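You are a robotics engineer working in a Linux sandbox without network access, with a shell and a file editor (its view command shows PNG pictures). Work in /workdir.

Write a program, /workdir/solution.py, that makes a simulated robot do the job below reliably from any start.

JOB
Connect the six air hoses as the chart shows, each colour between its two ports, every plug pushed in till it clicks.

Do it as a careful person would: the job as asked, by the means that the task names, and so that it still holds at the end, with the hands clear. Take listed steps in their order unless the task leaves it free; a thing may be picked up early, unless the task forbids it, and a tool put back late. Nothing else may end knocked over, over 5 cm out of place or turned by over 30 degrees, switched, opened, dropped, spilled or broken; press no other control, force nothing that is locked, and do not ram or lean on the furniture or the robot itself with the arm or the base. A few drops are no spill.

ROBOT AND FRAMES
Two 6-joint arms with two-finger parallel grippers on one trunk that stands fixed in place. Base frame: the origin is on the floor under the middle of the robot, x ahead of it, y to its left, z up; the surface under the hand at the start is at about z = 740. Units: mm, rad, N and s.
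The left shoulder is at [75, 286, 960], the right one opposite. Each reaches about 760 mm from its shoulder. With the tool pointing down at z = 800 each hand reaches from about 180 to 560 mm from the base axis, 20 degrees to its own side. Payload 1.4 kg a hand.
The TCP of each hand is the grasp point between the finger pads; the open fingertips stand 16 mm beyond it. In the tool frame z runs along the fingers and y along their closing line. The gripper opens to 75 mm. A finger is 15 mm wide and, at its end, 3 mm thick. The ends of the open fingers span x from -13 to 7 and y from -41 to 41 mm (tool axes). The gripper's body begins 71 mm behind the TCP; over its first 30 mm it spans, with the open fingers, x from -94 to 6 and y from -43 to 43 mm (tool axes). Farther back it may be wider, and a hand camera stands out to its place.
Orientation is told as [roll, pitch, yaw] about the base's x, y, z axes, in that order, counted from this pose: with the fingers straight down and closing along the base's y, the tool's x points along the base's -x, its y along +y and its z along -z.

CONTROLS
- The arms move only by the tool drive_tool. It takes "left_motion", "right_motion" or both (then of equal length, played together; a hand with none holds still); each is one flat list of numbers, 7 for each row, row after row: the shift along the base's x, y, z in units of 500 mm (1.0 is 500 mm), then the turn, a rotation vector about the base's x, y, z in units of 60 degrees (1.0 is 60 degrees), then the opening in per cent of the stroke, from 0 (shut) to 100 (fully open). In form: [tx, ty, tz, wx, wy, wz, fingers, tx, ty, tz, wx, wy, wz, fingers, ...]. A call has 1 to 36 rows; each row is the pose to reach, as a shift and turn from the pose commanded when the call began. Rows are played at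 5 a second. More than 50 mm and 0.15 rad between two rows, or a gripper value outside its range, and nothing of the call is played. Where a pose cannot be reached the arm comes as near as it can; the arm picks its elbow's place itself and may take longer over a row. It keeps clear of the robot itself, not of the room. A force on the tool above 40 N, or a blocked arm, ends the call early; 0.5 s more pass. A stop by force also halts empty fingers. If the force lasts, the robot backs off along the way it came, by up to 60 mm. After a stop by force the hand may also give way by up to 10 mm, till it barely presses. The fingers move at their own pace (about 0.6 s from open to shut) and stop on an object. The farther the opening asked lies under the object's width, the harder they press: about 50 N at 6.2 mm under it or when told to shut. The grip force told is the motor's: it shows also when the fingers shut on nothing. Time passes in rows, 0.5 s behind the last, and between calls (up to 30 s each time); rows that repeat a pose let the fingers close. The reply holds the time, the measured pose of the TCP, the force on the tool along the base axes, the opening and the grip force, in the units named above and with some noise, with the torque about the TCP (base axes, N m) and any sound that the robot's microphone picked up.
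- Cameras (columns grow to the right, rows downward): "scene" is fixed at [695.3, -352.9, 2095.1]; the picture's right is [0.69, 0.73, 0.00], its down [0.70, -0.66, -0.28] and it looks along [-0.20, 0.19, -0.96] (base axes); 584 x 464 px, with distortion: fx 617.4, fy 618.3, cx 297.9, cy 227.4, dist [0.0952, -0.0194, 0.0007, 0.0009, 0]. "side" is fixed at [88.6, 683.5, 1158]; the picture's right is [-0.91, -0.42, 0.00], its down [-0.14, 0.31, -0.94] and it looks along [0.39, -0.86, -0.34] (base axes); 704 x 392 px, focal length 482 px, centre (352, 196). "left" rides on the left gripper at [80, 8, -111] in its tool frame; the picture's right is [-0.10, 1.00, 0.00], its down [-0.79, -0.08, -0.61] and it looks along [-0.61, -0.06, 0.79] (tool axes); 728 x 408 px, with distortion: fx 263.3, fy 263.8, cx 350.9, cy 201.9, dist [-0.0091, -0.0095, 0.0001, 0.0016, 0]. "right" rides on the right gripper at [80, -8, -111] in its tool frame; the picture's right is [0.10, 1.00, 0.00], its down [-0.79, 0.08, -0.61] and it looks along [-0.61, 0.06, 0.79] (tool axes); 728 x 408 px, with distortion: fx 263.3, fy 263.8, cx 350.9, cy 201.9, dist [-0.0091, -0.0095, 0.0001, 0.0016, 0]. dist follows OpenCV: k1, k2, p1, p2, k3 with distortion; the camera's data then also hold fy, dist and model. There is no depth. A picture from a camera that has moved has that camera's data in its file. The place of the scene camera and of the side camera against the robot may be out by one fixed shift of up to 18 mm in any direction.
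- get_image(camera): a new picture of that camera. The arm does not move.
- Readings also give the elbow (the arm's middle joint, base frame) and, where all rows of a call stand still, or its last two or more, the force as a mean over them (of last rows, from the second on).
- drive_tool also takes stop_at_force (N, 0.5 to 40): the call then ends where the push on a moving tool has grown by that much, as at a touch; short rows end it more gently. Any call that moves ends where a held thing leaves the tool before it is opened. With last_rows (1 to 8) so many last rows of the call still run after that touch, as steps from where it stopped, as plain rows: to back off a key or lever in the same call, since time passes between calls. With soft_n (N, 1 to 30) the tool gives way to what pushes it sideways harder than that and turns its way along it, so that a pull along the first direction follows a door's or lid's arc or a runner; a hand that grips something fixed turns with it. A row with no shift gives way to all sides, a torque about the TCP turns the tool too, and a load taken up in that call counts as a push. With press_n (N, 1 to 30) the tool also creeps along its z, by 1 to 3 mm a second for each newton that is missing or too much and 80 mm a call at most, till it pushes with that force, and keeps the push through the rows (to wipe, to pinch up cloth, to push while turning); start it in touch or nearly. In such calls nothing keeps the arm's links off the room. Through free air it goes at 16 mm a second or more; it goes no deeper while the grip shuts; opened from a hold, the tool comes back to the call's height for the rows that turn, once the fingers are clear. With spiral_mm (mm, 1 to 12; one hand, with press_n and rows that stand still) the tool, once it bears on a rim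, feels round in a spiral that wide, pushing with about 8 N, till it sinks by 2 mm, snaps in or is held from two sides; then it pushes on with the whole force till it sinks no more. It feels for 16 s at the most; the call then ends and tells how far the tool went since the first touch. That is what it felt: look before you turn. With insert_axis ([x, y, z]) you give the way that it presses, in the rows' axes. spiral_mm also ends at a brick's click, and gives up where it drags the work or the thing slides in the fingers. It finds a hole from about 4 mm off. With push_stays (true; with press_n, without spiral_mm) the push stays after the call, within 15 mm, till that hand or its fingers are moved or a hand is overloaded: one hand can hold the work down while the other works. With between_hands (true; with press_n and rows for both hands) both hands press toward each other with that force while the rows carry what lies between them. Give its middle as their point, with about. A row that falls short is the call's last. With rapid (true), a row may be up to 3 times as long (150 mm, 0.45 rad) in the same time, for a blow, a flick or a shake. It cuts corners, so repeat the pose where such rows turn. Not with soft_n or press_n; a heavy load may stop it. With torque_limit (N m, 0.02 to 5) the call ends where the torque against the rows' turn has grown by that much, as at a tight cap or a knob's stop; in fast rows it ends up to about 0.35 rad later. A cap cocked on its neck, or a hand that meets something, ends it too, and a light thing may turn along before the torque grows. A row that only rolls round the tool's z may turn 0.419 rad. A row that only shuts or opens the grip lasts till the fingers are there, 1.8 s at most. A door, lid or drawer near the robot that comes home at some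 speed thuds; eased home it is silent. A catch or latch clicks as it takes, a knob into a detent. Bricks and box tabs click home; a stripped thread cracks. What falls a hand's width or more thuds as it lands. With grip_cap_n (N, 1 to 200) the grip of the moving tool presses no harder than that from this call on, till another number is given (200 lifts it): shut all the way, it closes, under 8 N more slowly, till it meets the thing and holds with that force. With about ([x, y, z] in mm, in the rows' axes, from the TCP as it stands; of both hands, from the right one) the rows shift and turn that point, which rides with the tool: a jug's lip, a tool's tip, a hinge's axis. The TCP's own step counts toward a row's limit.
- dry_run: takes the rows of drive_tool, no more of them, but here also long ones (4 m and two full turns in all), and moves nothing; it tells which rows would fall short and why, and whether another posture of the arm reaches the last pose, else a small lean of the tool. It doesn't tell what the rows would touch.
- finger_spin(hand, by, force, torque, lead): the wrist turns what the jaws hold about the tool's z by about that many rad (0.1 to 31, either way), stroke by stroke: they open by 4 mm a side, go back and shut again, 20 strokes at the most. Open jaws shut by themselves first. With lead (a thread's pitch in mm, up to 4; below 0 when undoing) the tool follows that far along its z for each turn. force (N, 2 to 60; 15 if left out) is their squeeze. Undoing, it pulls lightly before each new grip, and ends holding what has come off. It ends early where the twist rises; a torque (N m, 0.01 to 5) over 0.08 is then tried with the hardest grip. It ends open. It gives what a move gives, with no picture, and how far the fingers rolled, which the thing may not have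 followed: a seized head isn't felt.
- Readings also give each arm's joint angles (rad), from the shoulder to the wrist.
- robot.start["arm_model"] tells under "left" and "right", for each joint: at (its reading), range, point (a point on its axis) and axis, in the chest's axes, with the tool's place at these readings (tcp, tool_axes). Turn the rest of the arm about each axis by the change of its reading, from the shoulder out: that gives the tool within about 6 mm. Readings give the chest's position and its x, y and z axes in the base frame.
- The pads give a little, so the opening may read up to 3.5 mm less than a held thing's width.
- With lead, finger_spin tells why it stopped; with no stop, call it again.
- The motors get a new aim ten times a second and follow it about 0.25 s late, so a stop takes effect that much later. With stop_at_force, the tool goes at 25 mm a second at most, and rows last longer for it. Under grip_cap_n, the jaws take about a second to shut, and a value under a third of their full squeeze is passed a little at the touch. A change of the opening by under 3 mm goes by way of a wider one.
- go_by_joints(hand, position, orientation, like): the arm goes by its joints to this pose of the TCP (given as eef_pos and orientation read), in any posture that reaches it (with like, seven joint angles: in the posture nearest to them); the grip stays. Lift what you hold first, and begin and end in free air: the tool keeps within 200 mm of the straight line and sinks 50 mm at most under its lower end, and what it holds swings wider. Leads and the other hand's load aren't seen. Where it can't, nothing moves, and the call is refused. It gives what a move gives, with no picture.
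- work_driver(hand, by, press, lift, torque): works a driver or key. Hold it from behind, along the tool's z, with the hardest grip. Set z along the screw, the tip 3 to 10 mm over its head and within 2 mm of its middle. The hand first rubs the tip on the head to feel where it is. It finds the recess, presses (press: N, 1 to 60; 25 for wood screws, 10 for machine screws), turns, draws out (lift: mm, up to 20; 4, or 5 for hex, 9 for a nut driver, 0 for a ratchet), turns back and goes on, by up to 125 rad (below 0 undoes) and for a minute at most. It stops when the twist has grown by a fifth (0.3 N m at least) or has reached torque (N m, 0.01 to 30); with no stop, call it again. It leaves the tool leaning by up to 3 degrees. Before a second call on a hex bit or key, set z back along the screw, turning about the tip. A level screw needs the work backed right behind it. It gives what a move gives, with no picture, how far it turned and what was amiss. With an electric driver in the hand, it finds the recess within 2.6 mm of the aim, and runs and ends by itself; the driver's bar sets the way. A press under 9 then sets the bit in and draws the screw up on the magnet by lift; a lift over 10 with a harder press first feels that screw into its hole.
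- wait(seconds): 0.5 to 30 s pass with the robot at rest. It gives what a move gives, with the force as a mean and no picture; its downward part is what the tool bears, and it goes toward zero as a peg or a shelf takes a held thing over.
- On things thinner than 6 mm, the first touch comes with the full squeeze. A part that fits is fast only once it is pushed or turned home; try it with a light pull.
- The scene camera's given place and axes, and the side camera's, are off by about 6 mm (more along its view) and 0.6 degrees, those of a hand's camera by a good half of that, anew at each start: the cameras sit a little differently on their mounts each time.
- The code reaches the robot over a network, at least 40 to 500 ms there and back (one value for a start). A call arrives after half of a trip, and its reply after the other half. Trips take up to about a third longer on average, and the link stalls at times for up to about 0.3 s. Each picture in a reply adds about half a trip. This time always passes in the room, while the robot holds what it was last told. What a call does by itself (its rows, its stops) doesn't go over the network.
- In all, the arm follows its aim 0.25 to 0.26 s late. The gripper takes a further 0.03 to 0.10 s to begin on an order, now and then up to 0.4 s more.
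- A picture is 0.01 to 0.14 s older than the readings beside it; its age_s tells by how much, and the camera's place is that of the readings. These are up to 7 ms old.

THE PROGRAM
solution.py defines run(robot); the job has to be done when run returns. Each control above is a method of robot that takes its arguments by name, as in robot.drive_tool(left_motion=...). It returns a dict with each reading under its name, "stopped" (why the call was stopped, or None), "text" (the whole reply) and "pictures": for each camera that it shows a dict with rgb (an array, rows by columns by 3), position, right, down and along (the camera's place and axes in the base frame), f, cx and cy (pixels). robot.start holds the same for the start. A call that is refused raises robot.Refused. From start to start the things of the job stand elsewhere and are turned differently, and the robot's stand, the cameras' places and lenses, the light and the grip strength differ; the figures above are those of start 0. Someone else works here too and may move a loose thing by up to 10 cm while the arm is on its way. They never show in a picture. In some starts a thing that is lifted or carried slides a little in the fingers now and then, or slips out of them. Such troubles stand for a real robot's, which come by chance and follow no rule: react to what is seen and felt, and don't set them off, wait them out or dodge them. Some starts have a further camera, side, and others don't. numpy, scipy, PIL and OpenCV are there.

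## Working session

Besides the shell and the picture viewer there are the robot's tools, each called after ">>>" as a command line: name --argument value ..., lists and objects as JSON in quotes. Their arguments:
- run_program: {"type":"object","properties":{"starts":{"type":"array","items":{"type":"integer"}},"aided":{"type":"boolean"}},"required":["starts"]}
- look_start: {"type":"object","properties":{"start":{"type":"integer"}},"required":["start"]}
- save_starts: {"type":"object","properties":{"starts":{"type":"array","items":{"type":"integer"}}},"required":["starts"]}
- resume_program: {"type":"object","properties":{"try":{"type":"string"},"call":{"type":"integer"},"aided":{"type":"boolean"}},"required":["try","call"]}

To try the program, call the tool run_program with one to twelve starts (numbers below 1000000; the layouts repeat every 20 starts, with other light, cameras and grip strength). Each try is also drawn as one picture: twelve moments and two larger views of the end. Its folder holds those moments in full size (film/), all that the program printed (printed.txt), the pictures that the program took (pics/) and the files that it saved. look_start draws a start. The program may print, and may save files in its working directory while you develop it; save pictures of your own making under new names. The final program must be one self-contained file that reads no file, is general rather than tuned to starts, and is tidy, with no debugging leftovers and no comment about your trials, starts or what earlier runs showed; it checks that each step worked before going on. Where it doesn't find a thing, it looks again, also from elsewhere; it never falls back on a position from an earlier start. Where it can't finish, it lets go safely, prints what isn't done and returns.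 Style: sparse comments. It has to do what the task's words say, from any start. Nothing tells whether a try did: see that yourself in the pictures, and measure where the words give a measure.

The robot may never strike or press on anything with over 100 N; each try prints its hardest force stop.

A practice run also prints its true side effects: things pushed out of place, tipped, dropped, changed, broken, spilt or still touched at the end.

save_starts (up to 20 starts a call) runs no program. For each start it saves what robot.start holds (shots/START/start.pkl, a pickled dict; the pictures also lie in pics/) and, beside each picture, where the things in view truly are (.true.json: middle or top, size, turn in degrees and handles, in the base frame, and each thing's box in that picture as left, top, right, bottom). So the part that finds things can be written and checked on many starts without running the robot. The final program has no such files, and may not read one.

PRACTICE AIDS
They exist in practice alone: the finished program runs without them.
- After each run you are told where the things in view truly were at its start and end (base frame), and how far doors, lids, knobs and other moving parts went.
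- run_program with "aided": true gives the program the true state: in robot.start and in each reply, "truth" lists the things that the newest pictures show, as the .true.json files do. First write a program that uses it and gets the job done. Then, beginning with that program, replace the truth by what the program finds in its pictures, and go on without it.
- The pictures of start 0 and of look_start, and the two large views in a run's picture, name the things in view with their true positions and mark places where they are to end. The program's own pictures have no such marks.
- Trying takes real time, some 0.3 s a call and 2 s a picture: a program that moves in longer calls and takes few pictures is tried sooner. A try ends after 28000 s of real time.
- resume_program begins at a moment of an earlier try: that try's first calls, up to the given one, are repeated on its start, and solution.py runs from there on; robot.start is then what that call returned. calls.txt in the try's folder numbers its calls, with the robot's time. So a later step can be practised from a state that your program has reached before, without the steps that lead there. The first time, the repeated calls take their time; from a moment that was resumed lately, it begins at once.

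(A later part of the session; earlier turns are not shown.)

```bash
cd /workdir && wc -l src/*.py dbg.py && cat src/a_geom.py src/b_rack.py
```

```text
   95 src/a_geom.py
  166 src/b_rack.py
  178 src/c_sight.py
   58 src/c_trace.py
  221 src/d_hand.py
  237 src/e_plan.py
  350 src/f_job.py
   45 dbg.py
 1350 total
"""Connects six air hoses. Places are in the rack frame: the origin is on the table under the
middle of the valve block's face, with x into the face, y to the left and z up (mm)."""
import cv2
import numpy as np
from scipy import ndimage
from scipy.optimize import least_squares
from scipy.spatial.transform import Rotation

PORTS = {'AIR': 300, 'OUT': 235, 'IN': 155, 'P': 90, 'A': 54, 'B': 18, 'C': -18, 'D': -54, 'V': -90,
         'SHUT': -155, 'OPEN': -235, 'FEED': -300}
CHART = [('red', 'P', 'AIR'), ('blue', 'A', 'OUT'), ('black', 'B', 'IN'),
         ('blue', 'C', 'OPEN'), ('black', 'D', 'SHUT'), ('yellow', 'V', 'FEED')]
PORT_Z, HOLE_Z = 43.5, 45.
RADIUS, BODY, NOSE, TAIL = 7., 15., 27., 21.
DOWN = np.diag([-1., 1., -1.])
EX, EY, EZ = np.eye(3)


def rot(vector):
    return Rotation.from_rotvec(vector).as_matrix()


def turn_of(matrix):
    return Rotation.from_matrix(matrix).as_rotvec()


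def unit(vector):
    return vector / np.linalg.norm(vector, axis=-1, keepdims=True)


def skew(v):
    return np.array([[0, -v[2], v[1]], [v[2], 0, -v[0]], [-v[1], v[0], 0]])


def peak(score):
    """Value, column and row of a map's maximum, to a fraction of a cell; None at the rim."""
    _, value, _, (u, v) = cv2.minMaxLoc(score)
    if not (0 < u < score.shape[1] - 1 and 0 < v < score.shape[0] - 1):
        return None
    return value, u + vertex(*score[v, u - 1:u + 2]), v + vertex(*score[v - 1:v + 2, u])


def vertex(a, b, c):
    return float((a - c) / (2 * min(a - 2 * b + c, -1e-9)))


class View:
    """A picture with its camera's place p and axes R (columns: right, down, along)."""

    def __init__(self, picture):
        self.rgb = picture['rgb'].astype(np.float32)
        self.p = np.array(picture['position'], float)
        u, _, vt = np.linalg.svd(np.array([picture[k] for k in ('right', 'down', 'along')], float).T)
        self.R = u @ vt
        self.K = np.array([[picture['f'], 0, picture['cx']], [0, picture.get('fy', picture['f']), picture['cy']],
                           [0, 0, 1.]])
        self.dist = np.array(picture.get('dist', np.zeros(5)), float)

    def pixels(self, q):
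        depth = np.maximum(q[..., 2], 1e-3)
        x, y = q[..., 0] / depth, q[..., 1] / depth
        k1, k2, p1, p2, k3 = self.dist
        r2 = np.minimum(x * x + y * y, 3.2)
        gain = 1 + r2 * (k1 + r2 * (k2 + r2 * k3))
        far = np.where(r2 < 3.2, 1., 0.)
        u = x * gain + far * (2 * p1 * x * y + p2 * (r2 + 2 * x * x))
        v = y * gain + far * (p1 * (r2 + 2 * y * y) + 2 * p2 * x * y)
        return np.stack([self.K[0, 0] * u + self.K[0, 2], self.K[1, 1] * v + self.K[1, 2]], -1)

    def project(self, points):
        return self.pixels((np.asarray(points, float) - self.p) @ self.R)

    def rays(self, uv):
        flat = cv2.undistortPoints(np.asarray(uv, float).reshape(-1, 1, 2), self.K, self.dist).reshape(-1, 2)
        return np.c_[flat, np.ones(len(flat))] @ self.R.T

    def inside(self, uv, margin=0):
        h, w = self.rgb.shape[:2]
        return (uv[..., 0] > margin) & (uv[..., 0] < w - 1 - margin) & (uv[..., 1] > margin) & (uv[..., 1] < h - 1 - margin)

    def sample(self, uv, image=None):
        image = self.rgb if image is None else image
        flat = np.clip(uv, -50, 2000).astype(np.float32).reshape(-1, 2)
        grid = np.pad(flat, ((0, -len(flat) % 256), (0, 0))).reshape(-1, 256, 2)
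        out = cv2.remap(image, grid, None, cv2.INTER_LINEAR)
        return out.reshape((-1,) + image.shape[2:])[:len(flat)].reshape(uv.shape[:-1] + image.shape[2:])

    def grid(self, corner, across, down, width, height):
        u, v = np.meshgrid(np.arange(width), np.arange(height))
        return self.project(np.asarray(corner, float) + u[..., None] * across + v[..., None] * down)

    def face(self, y, z, half_w, half_h, scale, x=0.):
        """The upright plane at x round (y, z), seen square on, with scale cells to the mm."""
        return self.sample(self.grid([x, y + half_w, z + half_h], -EY / scale, -EZ / scale,
                                     int(2 * half_w * scale) + 1, int(2 * half_h * scale) + 1))


GREY, BLUE, GREEN, YELLOW = (105, 103, 92), (35, 75, 120), (40, 85, 45), (165, 142, 20)
BLOCKS = [('SUPPLY', 300, 50, 47, GREY), ('PUSHER', 195, 112, 53, BLUE), ('VALVES', 0, 220, 53, GREY),
          ('GATE', -195, 112, 34.5, GREEN), ('VACUUM', -300, 50, 47.5, YELLOW)]
LETTERING = {'AIR': (23, 9), 'OUT': (26, 8.6), 'IN': (12.3, 9), 'P': (7.7, 9), 'A': (9.2, 9), 'B': (8.3, 9),
             'C': (9, 9.2), 'D': (8.5, 9), 'V': (9, 9), 'SHUT': (25.5, 7), 'OPEN': (25.7, 7), 'FEED': (25.5, 7.4)}
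LABEL_Z, PLATE_Z = PORT_Z + 21, PORT_Z - 27.2
DOT_X, DOT_Z, FOOT_X = 19.3, 97.3, -5.


def paint_rack():
    """The rack's front at 4 cells to the mm, from y = 340 and z = 90."""
    y, z = np.meshgrid(340 - np.arange(2721) / 4, 90 - np.arange(361) / 4)
    front = np.zeros(y.shape + (3,), np.float32) + 90

    def box(yc, zc, w, h):
        return (abs(y - yc) <= w / 2) & (abs(z - zc) <= h / 2)

    def write(text, yc, zc, w, h, colour):
        ink = np.zeros((140, 110 * len(text)), np.uint8)
        cv2.putText(ink, text, (10, 115), cv2.FONT_HERSHEY_SIMPLEX, 4, 255, 16)
        left, top, cols, rows = cv2.boundingRect(ink)
        area = box(yc, zc, w, h)
        ink = cv2.resize(ink[top:top + rows, left:left + cols], (area.any(0).sum(), area.any(1).sum()),
                         interpolation=cv2.INTER_AREA).reshape(-1, 1) / 255
        front[area] = front[area] * (1 - ink) + ink * colour

    for name, yc, width, plate, colour in BLOCKS:
        front[box(yc, 40, width, 68)] = colour
        front[box(yc, PLATE_Z, plate, 11.5)] = 28
        write(name, yc, PLATE_Z, plate - 5, 7.3, 105)
    for name, yc in PORTS.items():
        front[box(yc, LABEL_Z, 30, 13.2)] = (120, 117, 106) if len(name) == 1 else (135, 132, 120)
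        write(name, yc, LABEL_Z, *LETTERING[name], 25)
        radius = np.hypot(y - yc, z - PORT_Z)
        front[(radius > 7.7) & (radius < 10.5)] = (140, 112, 50)
        front[radius < 4] = 42
    return cv2.GaussianBlur(front, (0, 0), 2.6)


class Rack:
    """Finds where a hand camera stands from the rings, labels, valve dots and feet of the rack."""

    def __init__(self):
        front = paint_rack()
        spots = [(name, y, PORT_Z, 12, 12) for name, y in PORTS.items()]
        spots += [(None, y, LABEL_Z, *((8, 6) if len(name) == 1 else (15, 8))) for name, y in PORTS.items()]
        spots += [(None, y, PLATE_Z, int(plate / 2) + 2, 8) for _, y, _, plate, _ in BLOCKS]
        self.marks = []
        for port, y, z, w, h in spots:
            patch = cv2.getRectSubPix(front, (8 * w + 1, 8 * h + 1), ((340 - y) * 4., (90 - z) * 4.))
            self.marks.append((port, y, z, w, h, {1: patch[::4, ::4].copy(), 2: patch[::2, ::2].copy()}))
        self.filled = set()

    def visible(self):
        return [m for m in self.marks if m[0] not in self.filled]

    def bareness(self, views, port):
        """How well the port's ring and hole show where a seated plug would hide them; None if out of sight."""
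        _, yc, zc, w, h, patch = next(mark for mark in self.marks if mark[0] == port)
        y, z = np.meshgrid(np.arange(w, -w - .1, -.5), np.arange(h, -h - .1, -.5) + zc - HOLE_Z)
        matches = []
        for view in views:
            uv = view.project([[0, yc + 9, zc], [0, yc - 9, zc], [0, yc, zc - 10]])
            if view.placed and abs(view.p[1] - yc) < 260 and view.inside(uv, 4).all() and view.sample(uv, view.free).min() > .9:
                lean = (view.p[1:] - [yc, HOLE_Z]) / view.p[0]
                hidden = np.min([np.hypot(y - x * lean[0], z - x * lean[1]) for x in range(1, 28, 2)], 0) < RADIUS - 1.5
                seen, drawn = (a[hidden] - a[hidden].mean(0) for a in (view.face(yc, zc, w, h, 2), patch[2]))
                matches.append((seen * drawn).sum() / np.sqrt(((seen ** 2 + 9).sum()) * (drawn ** 2).sum()))
        return max(matches, default=None)

    def vote(self, view, reach):
        """Shifts and rolls the camera to where most marks match; reach is how far off it may be."""
        side, up = int(reach) + 8, int(min(reach, 45)) + 8
        scales = np.arange(.84, 1.2, .04) if reach > 60 else np.arange(.96, 1.05, .04) if reach > 15 else [1.]
        rolls = np.arange(-.09, .1, .03) if reach > 60 else [-.03, 0., .03] if reach > 15 else [0.]
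        pad_w, pad_h = (110, 55) if reach > 60 else (25, 15) if reach > 15 else (0, 0)
        maps = []
        for _, y, z, w, h, patch in self.visible():
            if abs(y - view.p[1]) < 300 + reach:
                seen = view.face(y, z, w + side + pad_w, h + up + pad_h, 1)
                score = cv2.matchTemplate(seen + np.random.rand(*seen.shape).astype(np.float32), patch[1],
                                          cv2.TM_CCOEFF_NORMED)
                score = np.clip(score - .45, 0, 1)
                maps.append((y - view.p[1], z - PORT_Z, cv2.GaussianBlur(cv2.dilate(score, np.ones((5, 7))), (0, 0), 1.5)))
        best = (0, 0, 0, 1, 0)
        for scale in scales:
            for roll in rolls:
                total = np.zeros((2 * up + 1, 2 * side + 1), np.float32)
                for y, z, score in maps:
                    u = int(np.clip(round(pad_w - (scale - 1) * y + roll * z), 0, 2 * pad_w))
                    v = int(np.clip(round(pad_h - (scale - 1) * z - roll * y), 0, 2 * pad_h))
                    total += score[v:v + 2 * up + 1, u:u + 2 * side + 1]
                _, value, _, (u, v) = cv2.minMaxLoc(total)
                best = max(best, (value, side - u, up - v, scale, roll))
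        value, dy, dz, scale, roll = best
        if value > .5:
            seen = np.array([0, view.p[1] + dy, PORT_Z + dz])
            back = rot(-roll * EX)
            view.p = np.array([0, view.p[1], PORT_Z]) + back @ (view.p - seen) / scale
            view.R = back @ view.R

    def measure(self, view, reach):
        """Marks found within reach of where they should show: points, pixels and weights."""
        found = []
        for port, y, z, w, h, patch in self.visible():
            corners = view.project([[0, y + w, z], [0, y - w, z]])
            if not view.inside(corners, 2).all() or np.linalg.norm(corners[0] - corners[1]) < .9 * w:
                continue
            hit = peak(cv2.matchTemplate(view.face(y, z, w + reach, h + reach, 2), patch[2], cv2.TM_CCOEFF_NORMED))
            if hit and hit[0] > .62:
                weight = (5 if port else 2.5) * min(1, .3 + (hit[0] - .62) * 3.5)
                found.append(([0, y, z], view.project([0, y + reach - hit[1] / 2, z + reach - hit[2] / 2]),
                              np.eye(2) * weight))
        if reach > 4:
            return found
        orange = cv2.GaussianBlur(view.rgb[..., 0] - 1.3 * view.rgb[..., 1], (0, 0), 1)
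        for name, y in PORTS.items():
            uv = view.project([DOT_X, y, DOT_Z])
            if len(name) == 1 and view.inside(uv, 7):
                u, v = np.round(uv).astype(int)
                hit = peak(orange[v - 5:v + 6, u - 5:u + 6].copy())
                if hit and hit[0] > 12:
                    found.append(([DOT_X, y, DOT_Z], [u - 5 + hit[1], v - 5 + hit[2]], np.eye(2) * 2.5))
        for y in (300, 225, 165, 80, 27, -27, -80, -165, -225, -300):
            ends = view.project([[FOOT_X, y + 12, 0], [FOOT_X, y - 12, 0]])
            if not view.inside(ends, 6).all():
                continue
            strip = np.median(view.face(y, 0, 12, 5, 2, FOOT_X).sum(2), 1)
            slope = ndimage.gaussian_filter1d(strip, 1, order=1)
            k = 3 + np.argmax(slope[3:-3])
            if strip[-3] > 1.8 * strip[2:6].min() + 10 and slope[k] >= slope[k - 1:k + 2].max():
                along = unit(ends[0] - ends[1])
                found.append(([FOOT_X, y, 0], view.project([FOOT_X, y, 5 - (k + vertex(*slope[k - 1:k + 2])) / 2]),
                              np.array([[along[1], -along[0]], [0, 0]]) * 2.5))
        return found

    def locate(self, view, spread, reach):
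        """Corrects the view's pose, given its covariance (shift, turn); gives the picture's information."""
        p0, R0 = view.p.copy(), view.R.copy()
        prior = np.linalg.cholesky(np.linalg.inv(spread)).T
        self.vote(view, reach)
        change = np.r_[view.p - p0, turn_of(view.R @ R0.T)]
        for window in (9, 6, 3, 3) if reach > 15 else (5, 3):
            found = self.measure(view, window)
            if len(found) < 2:
                break
            points, seen, weights = (np.array(a, float) for a in zip(*found))

            def misses(d):
                return np.einsum('nij,nj->ni', weights, view.pixels((points - p0 - d[:3]) @ rot(d[3:]) @ R0) - seen)

            for soft in (6, 2):
                gain = 1 / np.sqrt(1 + (misses(change) ** 2).sum(1, keepdims=True) / (soft * window / 2) ** 2)
                change = least_squares(lambda d: np.r_[(misses(d) * gain).ravel(), prior @ d], change, method='lm').x
            good = np.linalg.norm(misses(change), axis=1) < 3.5
            view.p, view.R = p0 + change[:3], rot(change[3:]) @ R0
        else:
            if good.sum() >= (15 if reach > 60 else 10 if reach > 15 else 5) and good.mean() > .5:
                fit = least_squares(lambda d: np.r_[misses(d)[good].ravel(), prior @ d], change, method='lm')
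                view.p, view.R = p0 + fit.x[:3], rot(fit.x[3:]) @ R0
                view.marks = points[good], seen[good], weights[good]
                return fit.jac[:-6].T @ fit.jac[:-6]
        view.p, view.R, view.marks = p0, R0, None
        return None
```

```bash
cd /workdir && cat src/c_sight.py src/c_trace.py
```

```text
COLOURS = ('red', 'blue', 'black', 'yellow')
FINGER_TIP = np.array([6., 1.6, 15.5])
FINGER = [np.array([[7, 0, 16], [7, 3, 16], [-9, 0, 16], [-9, 3, 16], [7, 0, -15], [7, 8.5, -15], [-32, 0, -15]]),
          np.array([[7, 0, -15], [7, 8.5, -15], [-32, 0, -15], [7, 0, -50], [7, 23, -50], [-58, 0, -48]]),
          np.array([[7, 0, -50], [7, 23, -50], [-58, 0, -48], [-94, 0, -56], [7, 25, -80], [7, 0, -80], [-94, 25, -80]])]


def finger_tips(view, mount):
    """Sides (+1, -1) and pixels of the fingertips that show clearly against a light ground."""
    tips = []
    for side in (1, -1):
        corner = view.p + view.axes @ ([FINGER_TIP[0], side * view.width / 2 + 12, -2] - mount)
        across, down = -view.axes[:, 1] / 5, view.axes[:, 2] / 5
        light = view.sample(view.grid(corner, across, down, 121, 161)).max(2)
        dark, ground = np.percentile(light, 3), np.median(light[-40:])
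        parts, _ = ndimage.label(light < (dark + ground) / 2)
        top = np.bincount(parts[10, 25:96], minlength=2)[1:]
        if ground < 1.5 * dark or not top.any():
            continue
        finger = parts == top.argmax() + 1
        row = np.flatnonzero(finger.sum(1) >= 4).max()
        if 25 < row < 150 and 2.2 < finger[row - 9:row - 3].sum() / 30 < 4.2:
            column = np.nonzero(finger[row - 6:row + 1])[1].mean()
            tips.append((side, view.project(corner + column * across + (row + .5) * down)))
    return tips


def paint_colours(view):
    """Adds maps of each hose colour, of brass, and of what the fingers leave free."""
    free = np.ones(view.rgb.shape[:2], np.uint8)
    for side in (1, -1):
        for part in FINGER:
            uv = view.project(view.tcp + ((part + [0, view.width / 2, 0]) * [1, side, 1]) @ view.axes.T)
            cv2.fillConvexPoly(free, cv2.convexHull(np.round(uv).astype(np.int32)), 0)
    view.free = cv2.erode(free, np.ones((4, 4))).astype(np.float32)
    smooth = cv2.GaussianBlur(view.rgb, (0, 0), .7)
    uv = view.grid([-15, 480, 0], -8 * EY, -6 * EX, 121, 40)
    table = view.sample(uv, smooth)[view.inside(uv) & (view.sample(uv, view.free) > .9)]
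    table = table[table.min(1) > .55 * table.max(1)]
    if len(table) < 20:
        table = smooth.reshape(-1, 3)
    table = np.median(table[table.sum(1) >= np.median(table.sum(1))], 0)
    r, g, b = np.moveaxis(smooth / table, 2, 0)
    ground = cv2.morphologyEx(cv2.resize(np.minimum(r, b), None, fx=.25, fy=.25, interpolation=cv2.INTER_AREA),
                              cv2.MORPH_CLOSE, np.ones((15, 15)))
    ground = cv2.resize(cv2.GaussianBlur(np.clip(ground, .55, 1.15), (0, 0), 2), r.shape[::-1])
    maps = {'red': (r - np.maximum(g, b)) / (r + .1), 'blue': (b - r) / (b + .1),
            'yellow': (np.minimum(r, g) - b) / (g + .1)}
    maps = {k: np.clip((m - .12) / .42, 0, 1) for k, m in maps.items()}
    maps['brass'] = np.clip(((np.minimum(r, 1.25 * g) - b) / (r + .1) - .1) / .33, 0, 1)
    tinted = np.maximum.reduce([maps['red'], maps['blue'], maps['brass']])
    maps['black'] = np.clip((.68 - np.maximum.reduce([r, g, b]) / ground) / .28, 0, 1) * (1 - tinted)
    maps['light'] = g / ground
    for colour in COLOURS:
        maps['not ' + colour] = np.maximum.reduce([maps[other] for other in COLOURS if other != colour])
    view.maps = {k: m.astype(np.float32) for k, m in maps.items()}
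    return view


def heading(yaw, tilt=0.):
    return np.stack(np.broadcast_arrays(np.cos(yaw) * np.cos(tilt), np.sin(yaw) * np.cos(tilt), np.sin(tilt)), -1)


def plug_probes():
    """Rows of: along, sideways, shift by the slant of view, part (body, brass, collar), wanted, weight."""
    rows = [(s, w, 0, 0, 1, 1.) for s in (-8, -2, 4, 10) for w in (-5.3, 0, 5.3)]
    rows += [(s, w, 0, 0, 0, 1.) for s in (-10, -3, 4, 11) for w in (-8.7, 8.7)]
    for w in (-4.5, 0, 4.5):
        bulge = np.sqrt(RADIUS ** 2 - w * w)
        rows += [(BODY - 1.8, w, bulge, 0, 1, 1.), (-BODY + 1.8, w, 4.5 if w == 0 else 0, 0, 1, .7)]
    rows += [(BODY + 3, w, 5, 0, 0, 1.5) for w in (-5.5, 5.5)]
    rows += [(BODY + 2, 0, RADIUS, 1, 1, 2.5), (NOSE - 2, 0, 1, 1, 1, 2.5), (NOSE + 3, 0, 2, 1, 0, 1.5)]
    rows += [(-BODY - 2.5, w, 3, 2, 0, 1.5) for w in (-1.3, 1.3)]
    rows += [(s, 0, 0, 0, 1, 1.2) for s in (-TAIL - 3, -TAIL - 8)]
    rows += [(-TAIL - 2, w, -4, 0, 0, 1.) for w in (-6, 6)]
    return np.array(rows, float).T


PROBES, TILT_BIAS = plug_probes(), .045


def plug_fit(view, colour, poses, excuse):
    """Evidence and weight of evidence for plugs at poses (x, y, z of the body's middle, yaw, tilt).
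    Parts behind hoses of other colours are excused by the given share."""
    along, sideways, slant, part, wanted, weight = PROBES
    axis = heading(poses[:, 3], poses[:, 4] - TILT_BIAS)
    ray = unit(poses[:, :3] - view.p)
    side = np.cross(axis, ray)
    sine = np.maximum(np.linalg.norm(side, axis=1, keepdims=True), .3)
    lean = (axis * ray).sum(1, keepdims=True) / sine
    reach = along + slant * np.maximum(lean, 0)
    uv = view.project(poses[:, None, :3] + reach[..., None] * axis[:, None] + sideways[:, None] * (side / sine)[:, None])
    value = view.sample(uv, view.maps[colour])
    value[:, part == 1] = view.sample(uv[:, part == 1], view.maps['brass'])
    weights = weight * view.sample(uv, view.free) * view.inside(uv)
    weights[:, (part == 1) & (wanted == 1)] *= np.clip((2.3 - lean) / .8, 0, 1)
    if excuse:
        weights *= 1 - excuse * wanted * view.sample(uv, view.maps['not ' + colour]) * (1 - value)
    return (weights * np.where(wanted, 2 * value - 1, 1 - 2 * value)).sum(1), weights.sum(1)


def plug_score(views, colour, poses, excuse=0.):
    fits = np.array([plug_fit(view, colour, poses, excuse) for view in views])
    return fits[:, 0].sum(0) / (fits[:, 1].sum(0) + 6)


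class Plug:
    def __init__(self, colour, pose, score=1.):
        pose = np.array(pose, float)
        if pose[2] < RADIUS + 1 and abs(pose[4]) < .1:
            pose[2], pose[4] = RADIUS, 0
        self.colour, self.pose, self.score = colour, pose, score
        self.p, self.axis = pose[:3], heading(pose[3], pose[4])

    def at(self, along):
        return self.p + np.multiply.outer(along, self.axis)


def seated(port):
    return Plug(next(line[0] for line in CHART if port in line), [-BODY - .5, PORTS[port], HOLE_Z, 0, 0])


def fit_plug(views, colour, pose, spread, excuse=.4):
    """The best plug near the given pose; spread tells how far each of its numbers may be off."""
    draw = np.random.default_rng(0)
    mean, shape = np.array(pose, float), np.diag(spread) * .8
    for _ in range(7):
        poses = mean + draw.normal(size=(260, 5)) @ shape
        poses[:, 2] = np.maximum(poses[:, 2], RADIUS - .7)
        cost = .004 * (((poses - pose) / spread) ** 2).sum(1)
        cost += .004 * np.maximum(RADIUS - 1 - poses[:, 2] + BODY * abs(poses[:, 4]), 0) ** 2
        cost += .03 * np.tanh((poses[:, 2] - RADIUS) / 4) ** 2 + .03 * np.tanh(poses[:, 4] / .15) ** 2
        best = poses[np.argsort(cost - plug_score(views, colour, poses, excuse))[:30]]
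        mean = best.mean(0)
        shape = np.linalg.cholesky(1.6 * np.cov(best.T) + 1e-3 * np.diag(spread) ** 2).T
    return Plug(colour, mean, plug_score(views, colour, mean[None], excuse)[0])


def find_plugs(views, colours=COLOURS):
    """Loose plugs on the table before the rack, best first."""
    plugs = []
    disc = cv2.getStructuringElement(cv2.MORPH_ELLIPSE, (5, 5)).astype(np.float32)
    yaws = np.radians(np.arange(-180, 180, 12))
    for colour in colours:
        starts = []
        for view in views:
            uv = view.grid([-14, view.p[1] + 380, RADIUS], -2 * EY, -2 * EX, 381, 116)
            thick = cv2.filter2D(view.sample(uv, view.maps[colour] * view.free), -1, disc / disc.sum())
            bare = cv2.blur(view.sample(uv, (view.maps['light'] > .75).astype(np.float32)), (25, 25))
            rows, columns = np.nonzero((thick > .8) & (bare > .2) & (abs(view.p[1] + 380 - 2 * np.arange(381)) < 500))
            if not len(rows):
                continue
            poses = np.zeros((len(rows), len(yaws), 5))
            poses[..., 0], poses[..., 1] = (-14 - 2 * rows)[:, None], (view.p[1] + 380 - 2 * columns)[:, None]
            poses[..., 2], poses[..., 3] = RADIUS, yaws
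            poses = poses.reshape(-1, 5)
            scores = np.concatenate([plug_score([view], colour, poses[k:k + 20000]) for k in range(0, len(poses), 20000)])
            for _ in range(8):
                k = scores.argmax()
                if scores[k] < .38:
                    break
                starts.append((scores[k], view, poses[k]))
                scores[(np.linalg.norm(poses[:, :2] - poses[k, :2], axis=1) < 12) & (np.cos(poses[:, 3] - poses[k, 3]) > .6)] = -1
        found = []
        for _, view, pose in sorted(starts, key=lambda s: -s[0]):
            raised = np.tile(pose, (20, 1))
            raised[:, :3] += np.outer(np.arange(20) * 2.5, (view.p - pose[:3]) / (view.p[2] - RADIUS))
            pose = raised[np.argmax(plug_score(views, colour, raised) - .004 * np.arange(20))]
            if not any(np.linalg.norm(p.p - pose[:3]) < 5 and p.axis @ heading(pose[3]) > .9 for p in found):
                found.append(fit_plug(views, colour, pose, [3, 3, 3, .15, .1 + (pose[2] - RADIUS) / 150]))
        plugs += found
    kept = []
    for plug in sorted(plugs, key=lambda p: -p.score):
        if plug.score > .35 and not any(p.colour == plug.colour and np.linalg.norm(p.p - plug.p) < 11.5 for p in kept):
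            kept.append(plug)
    return kept


HOSE, STEP = 350., 5.


def hose_match(views, colour, points, yaws):
    """How well each point shows a thin hose of this colour, or another that may hide it; at most 1."""
    side = 6 * heading(yaws + np.pi / 2)
    match, weight = .12, .3
    for view in views:
        uv = view.project([points, points + side, points - side])
        core, *flanks = view.sample(uv, view.maps[colour])
        hidden = view.sample(uv[0], view.maps['not ' + colour]) * (1 - core)
        sight = view.sample(uv[0], view.free) * view.inside(uv[0])
        match, weight = match + sight * (core + .45 * hidden - .5 * np.minimum(*flanks)), weight + sight
    return match / weight


def trace(views, plug, length):
    """Beam search along the plug's hose; per step the places (x, y, z, yaw), their costs and parents."""
    bends, rises = (a.ravel() for a in np.meshgrid(np.radians([0, -8, 8, -18, 18, -32, 32]), [0, -1.8, 1.8]))
    effort = 2.2 * bends ** 2 + .04 * abs(rises)
    beam, cost, lately = np.r_[plug.at(-TAIL), plug.pose[3] + np.pi][None], np.zeros(1), np.zeros(1)
    steps = [(beam, cost, None)]
    for _ in range(int(length / STEP)):
        parent = np.repeat(np.arange(len(beam)), len(bends))
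        yaw = (beam[:, 3:] + bends).ravel()
        points = beam[parent, :3] + STEP * heading(yaw)
        points[:, 2] = np.clip((beam[:, 2:3] + rises).ravel(), 3, 75)
        miss = 1 - hose_match(views, plug.colour, points, yaw)
        total, lately = (cost[:, None] + effort).ravel() + miss + 3 * (points[:, 0] > -2), .75 * lately[parent] + miss
        order = np.argsort(total + 3 * lately)
        cells = np.round(np.c_[points[order] / [2.5, 2.5, 3.6], yaw[order] / .25]).astype(int) @ [1, 500, 250000, 25000000]
        keep = order[np.sort(np.unique(cells, return_index=True)[1])[:520]]
        keep = keep[np.argsort(total[keep])]
        beam, cost, lately = np.c_[points[keep], yaw[keep]], total[keep], lately[keep]
        steps.append((beam, cost, parent[keep]))
    return steps


def course(steps, index=0):
    """The places along one traced way, from the plug on."""
    places = []
    for beam, _, parent in steps[::-1]:
        places.append(beam[index])
        index = None if parent is None else parent[index]
    return np.array(places[::-1])


def link_cost(steps, other):
    """Mean cost of the best traced way that ends in the other plug, with its step and place in the beam."""
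    best = (np.inf, 0, 0)
    for k in range(int(.9 * HOSE / STEP), len(steps)):
        beam, cost, _ = steps[k]
        miss = np.linalg.norm((beam[:, :3] - other.at(-TAIL)) * [1, 1, .5], axis=1) / STEP
        total = (cost + 2.2 * miss + 4 * (1 - np.cos(beam[:, 3] - other.pose[3]))) / k + ((k * STEP - HOSE) / 70) ** 2
        best = min(best, (total.min(), k, total.argmin()))
    return best
```

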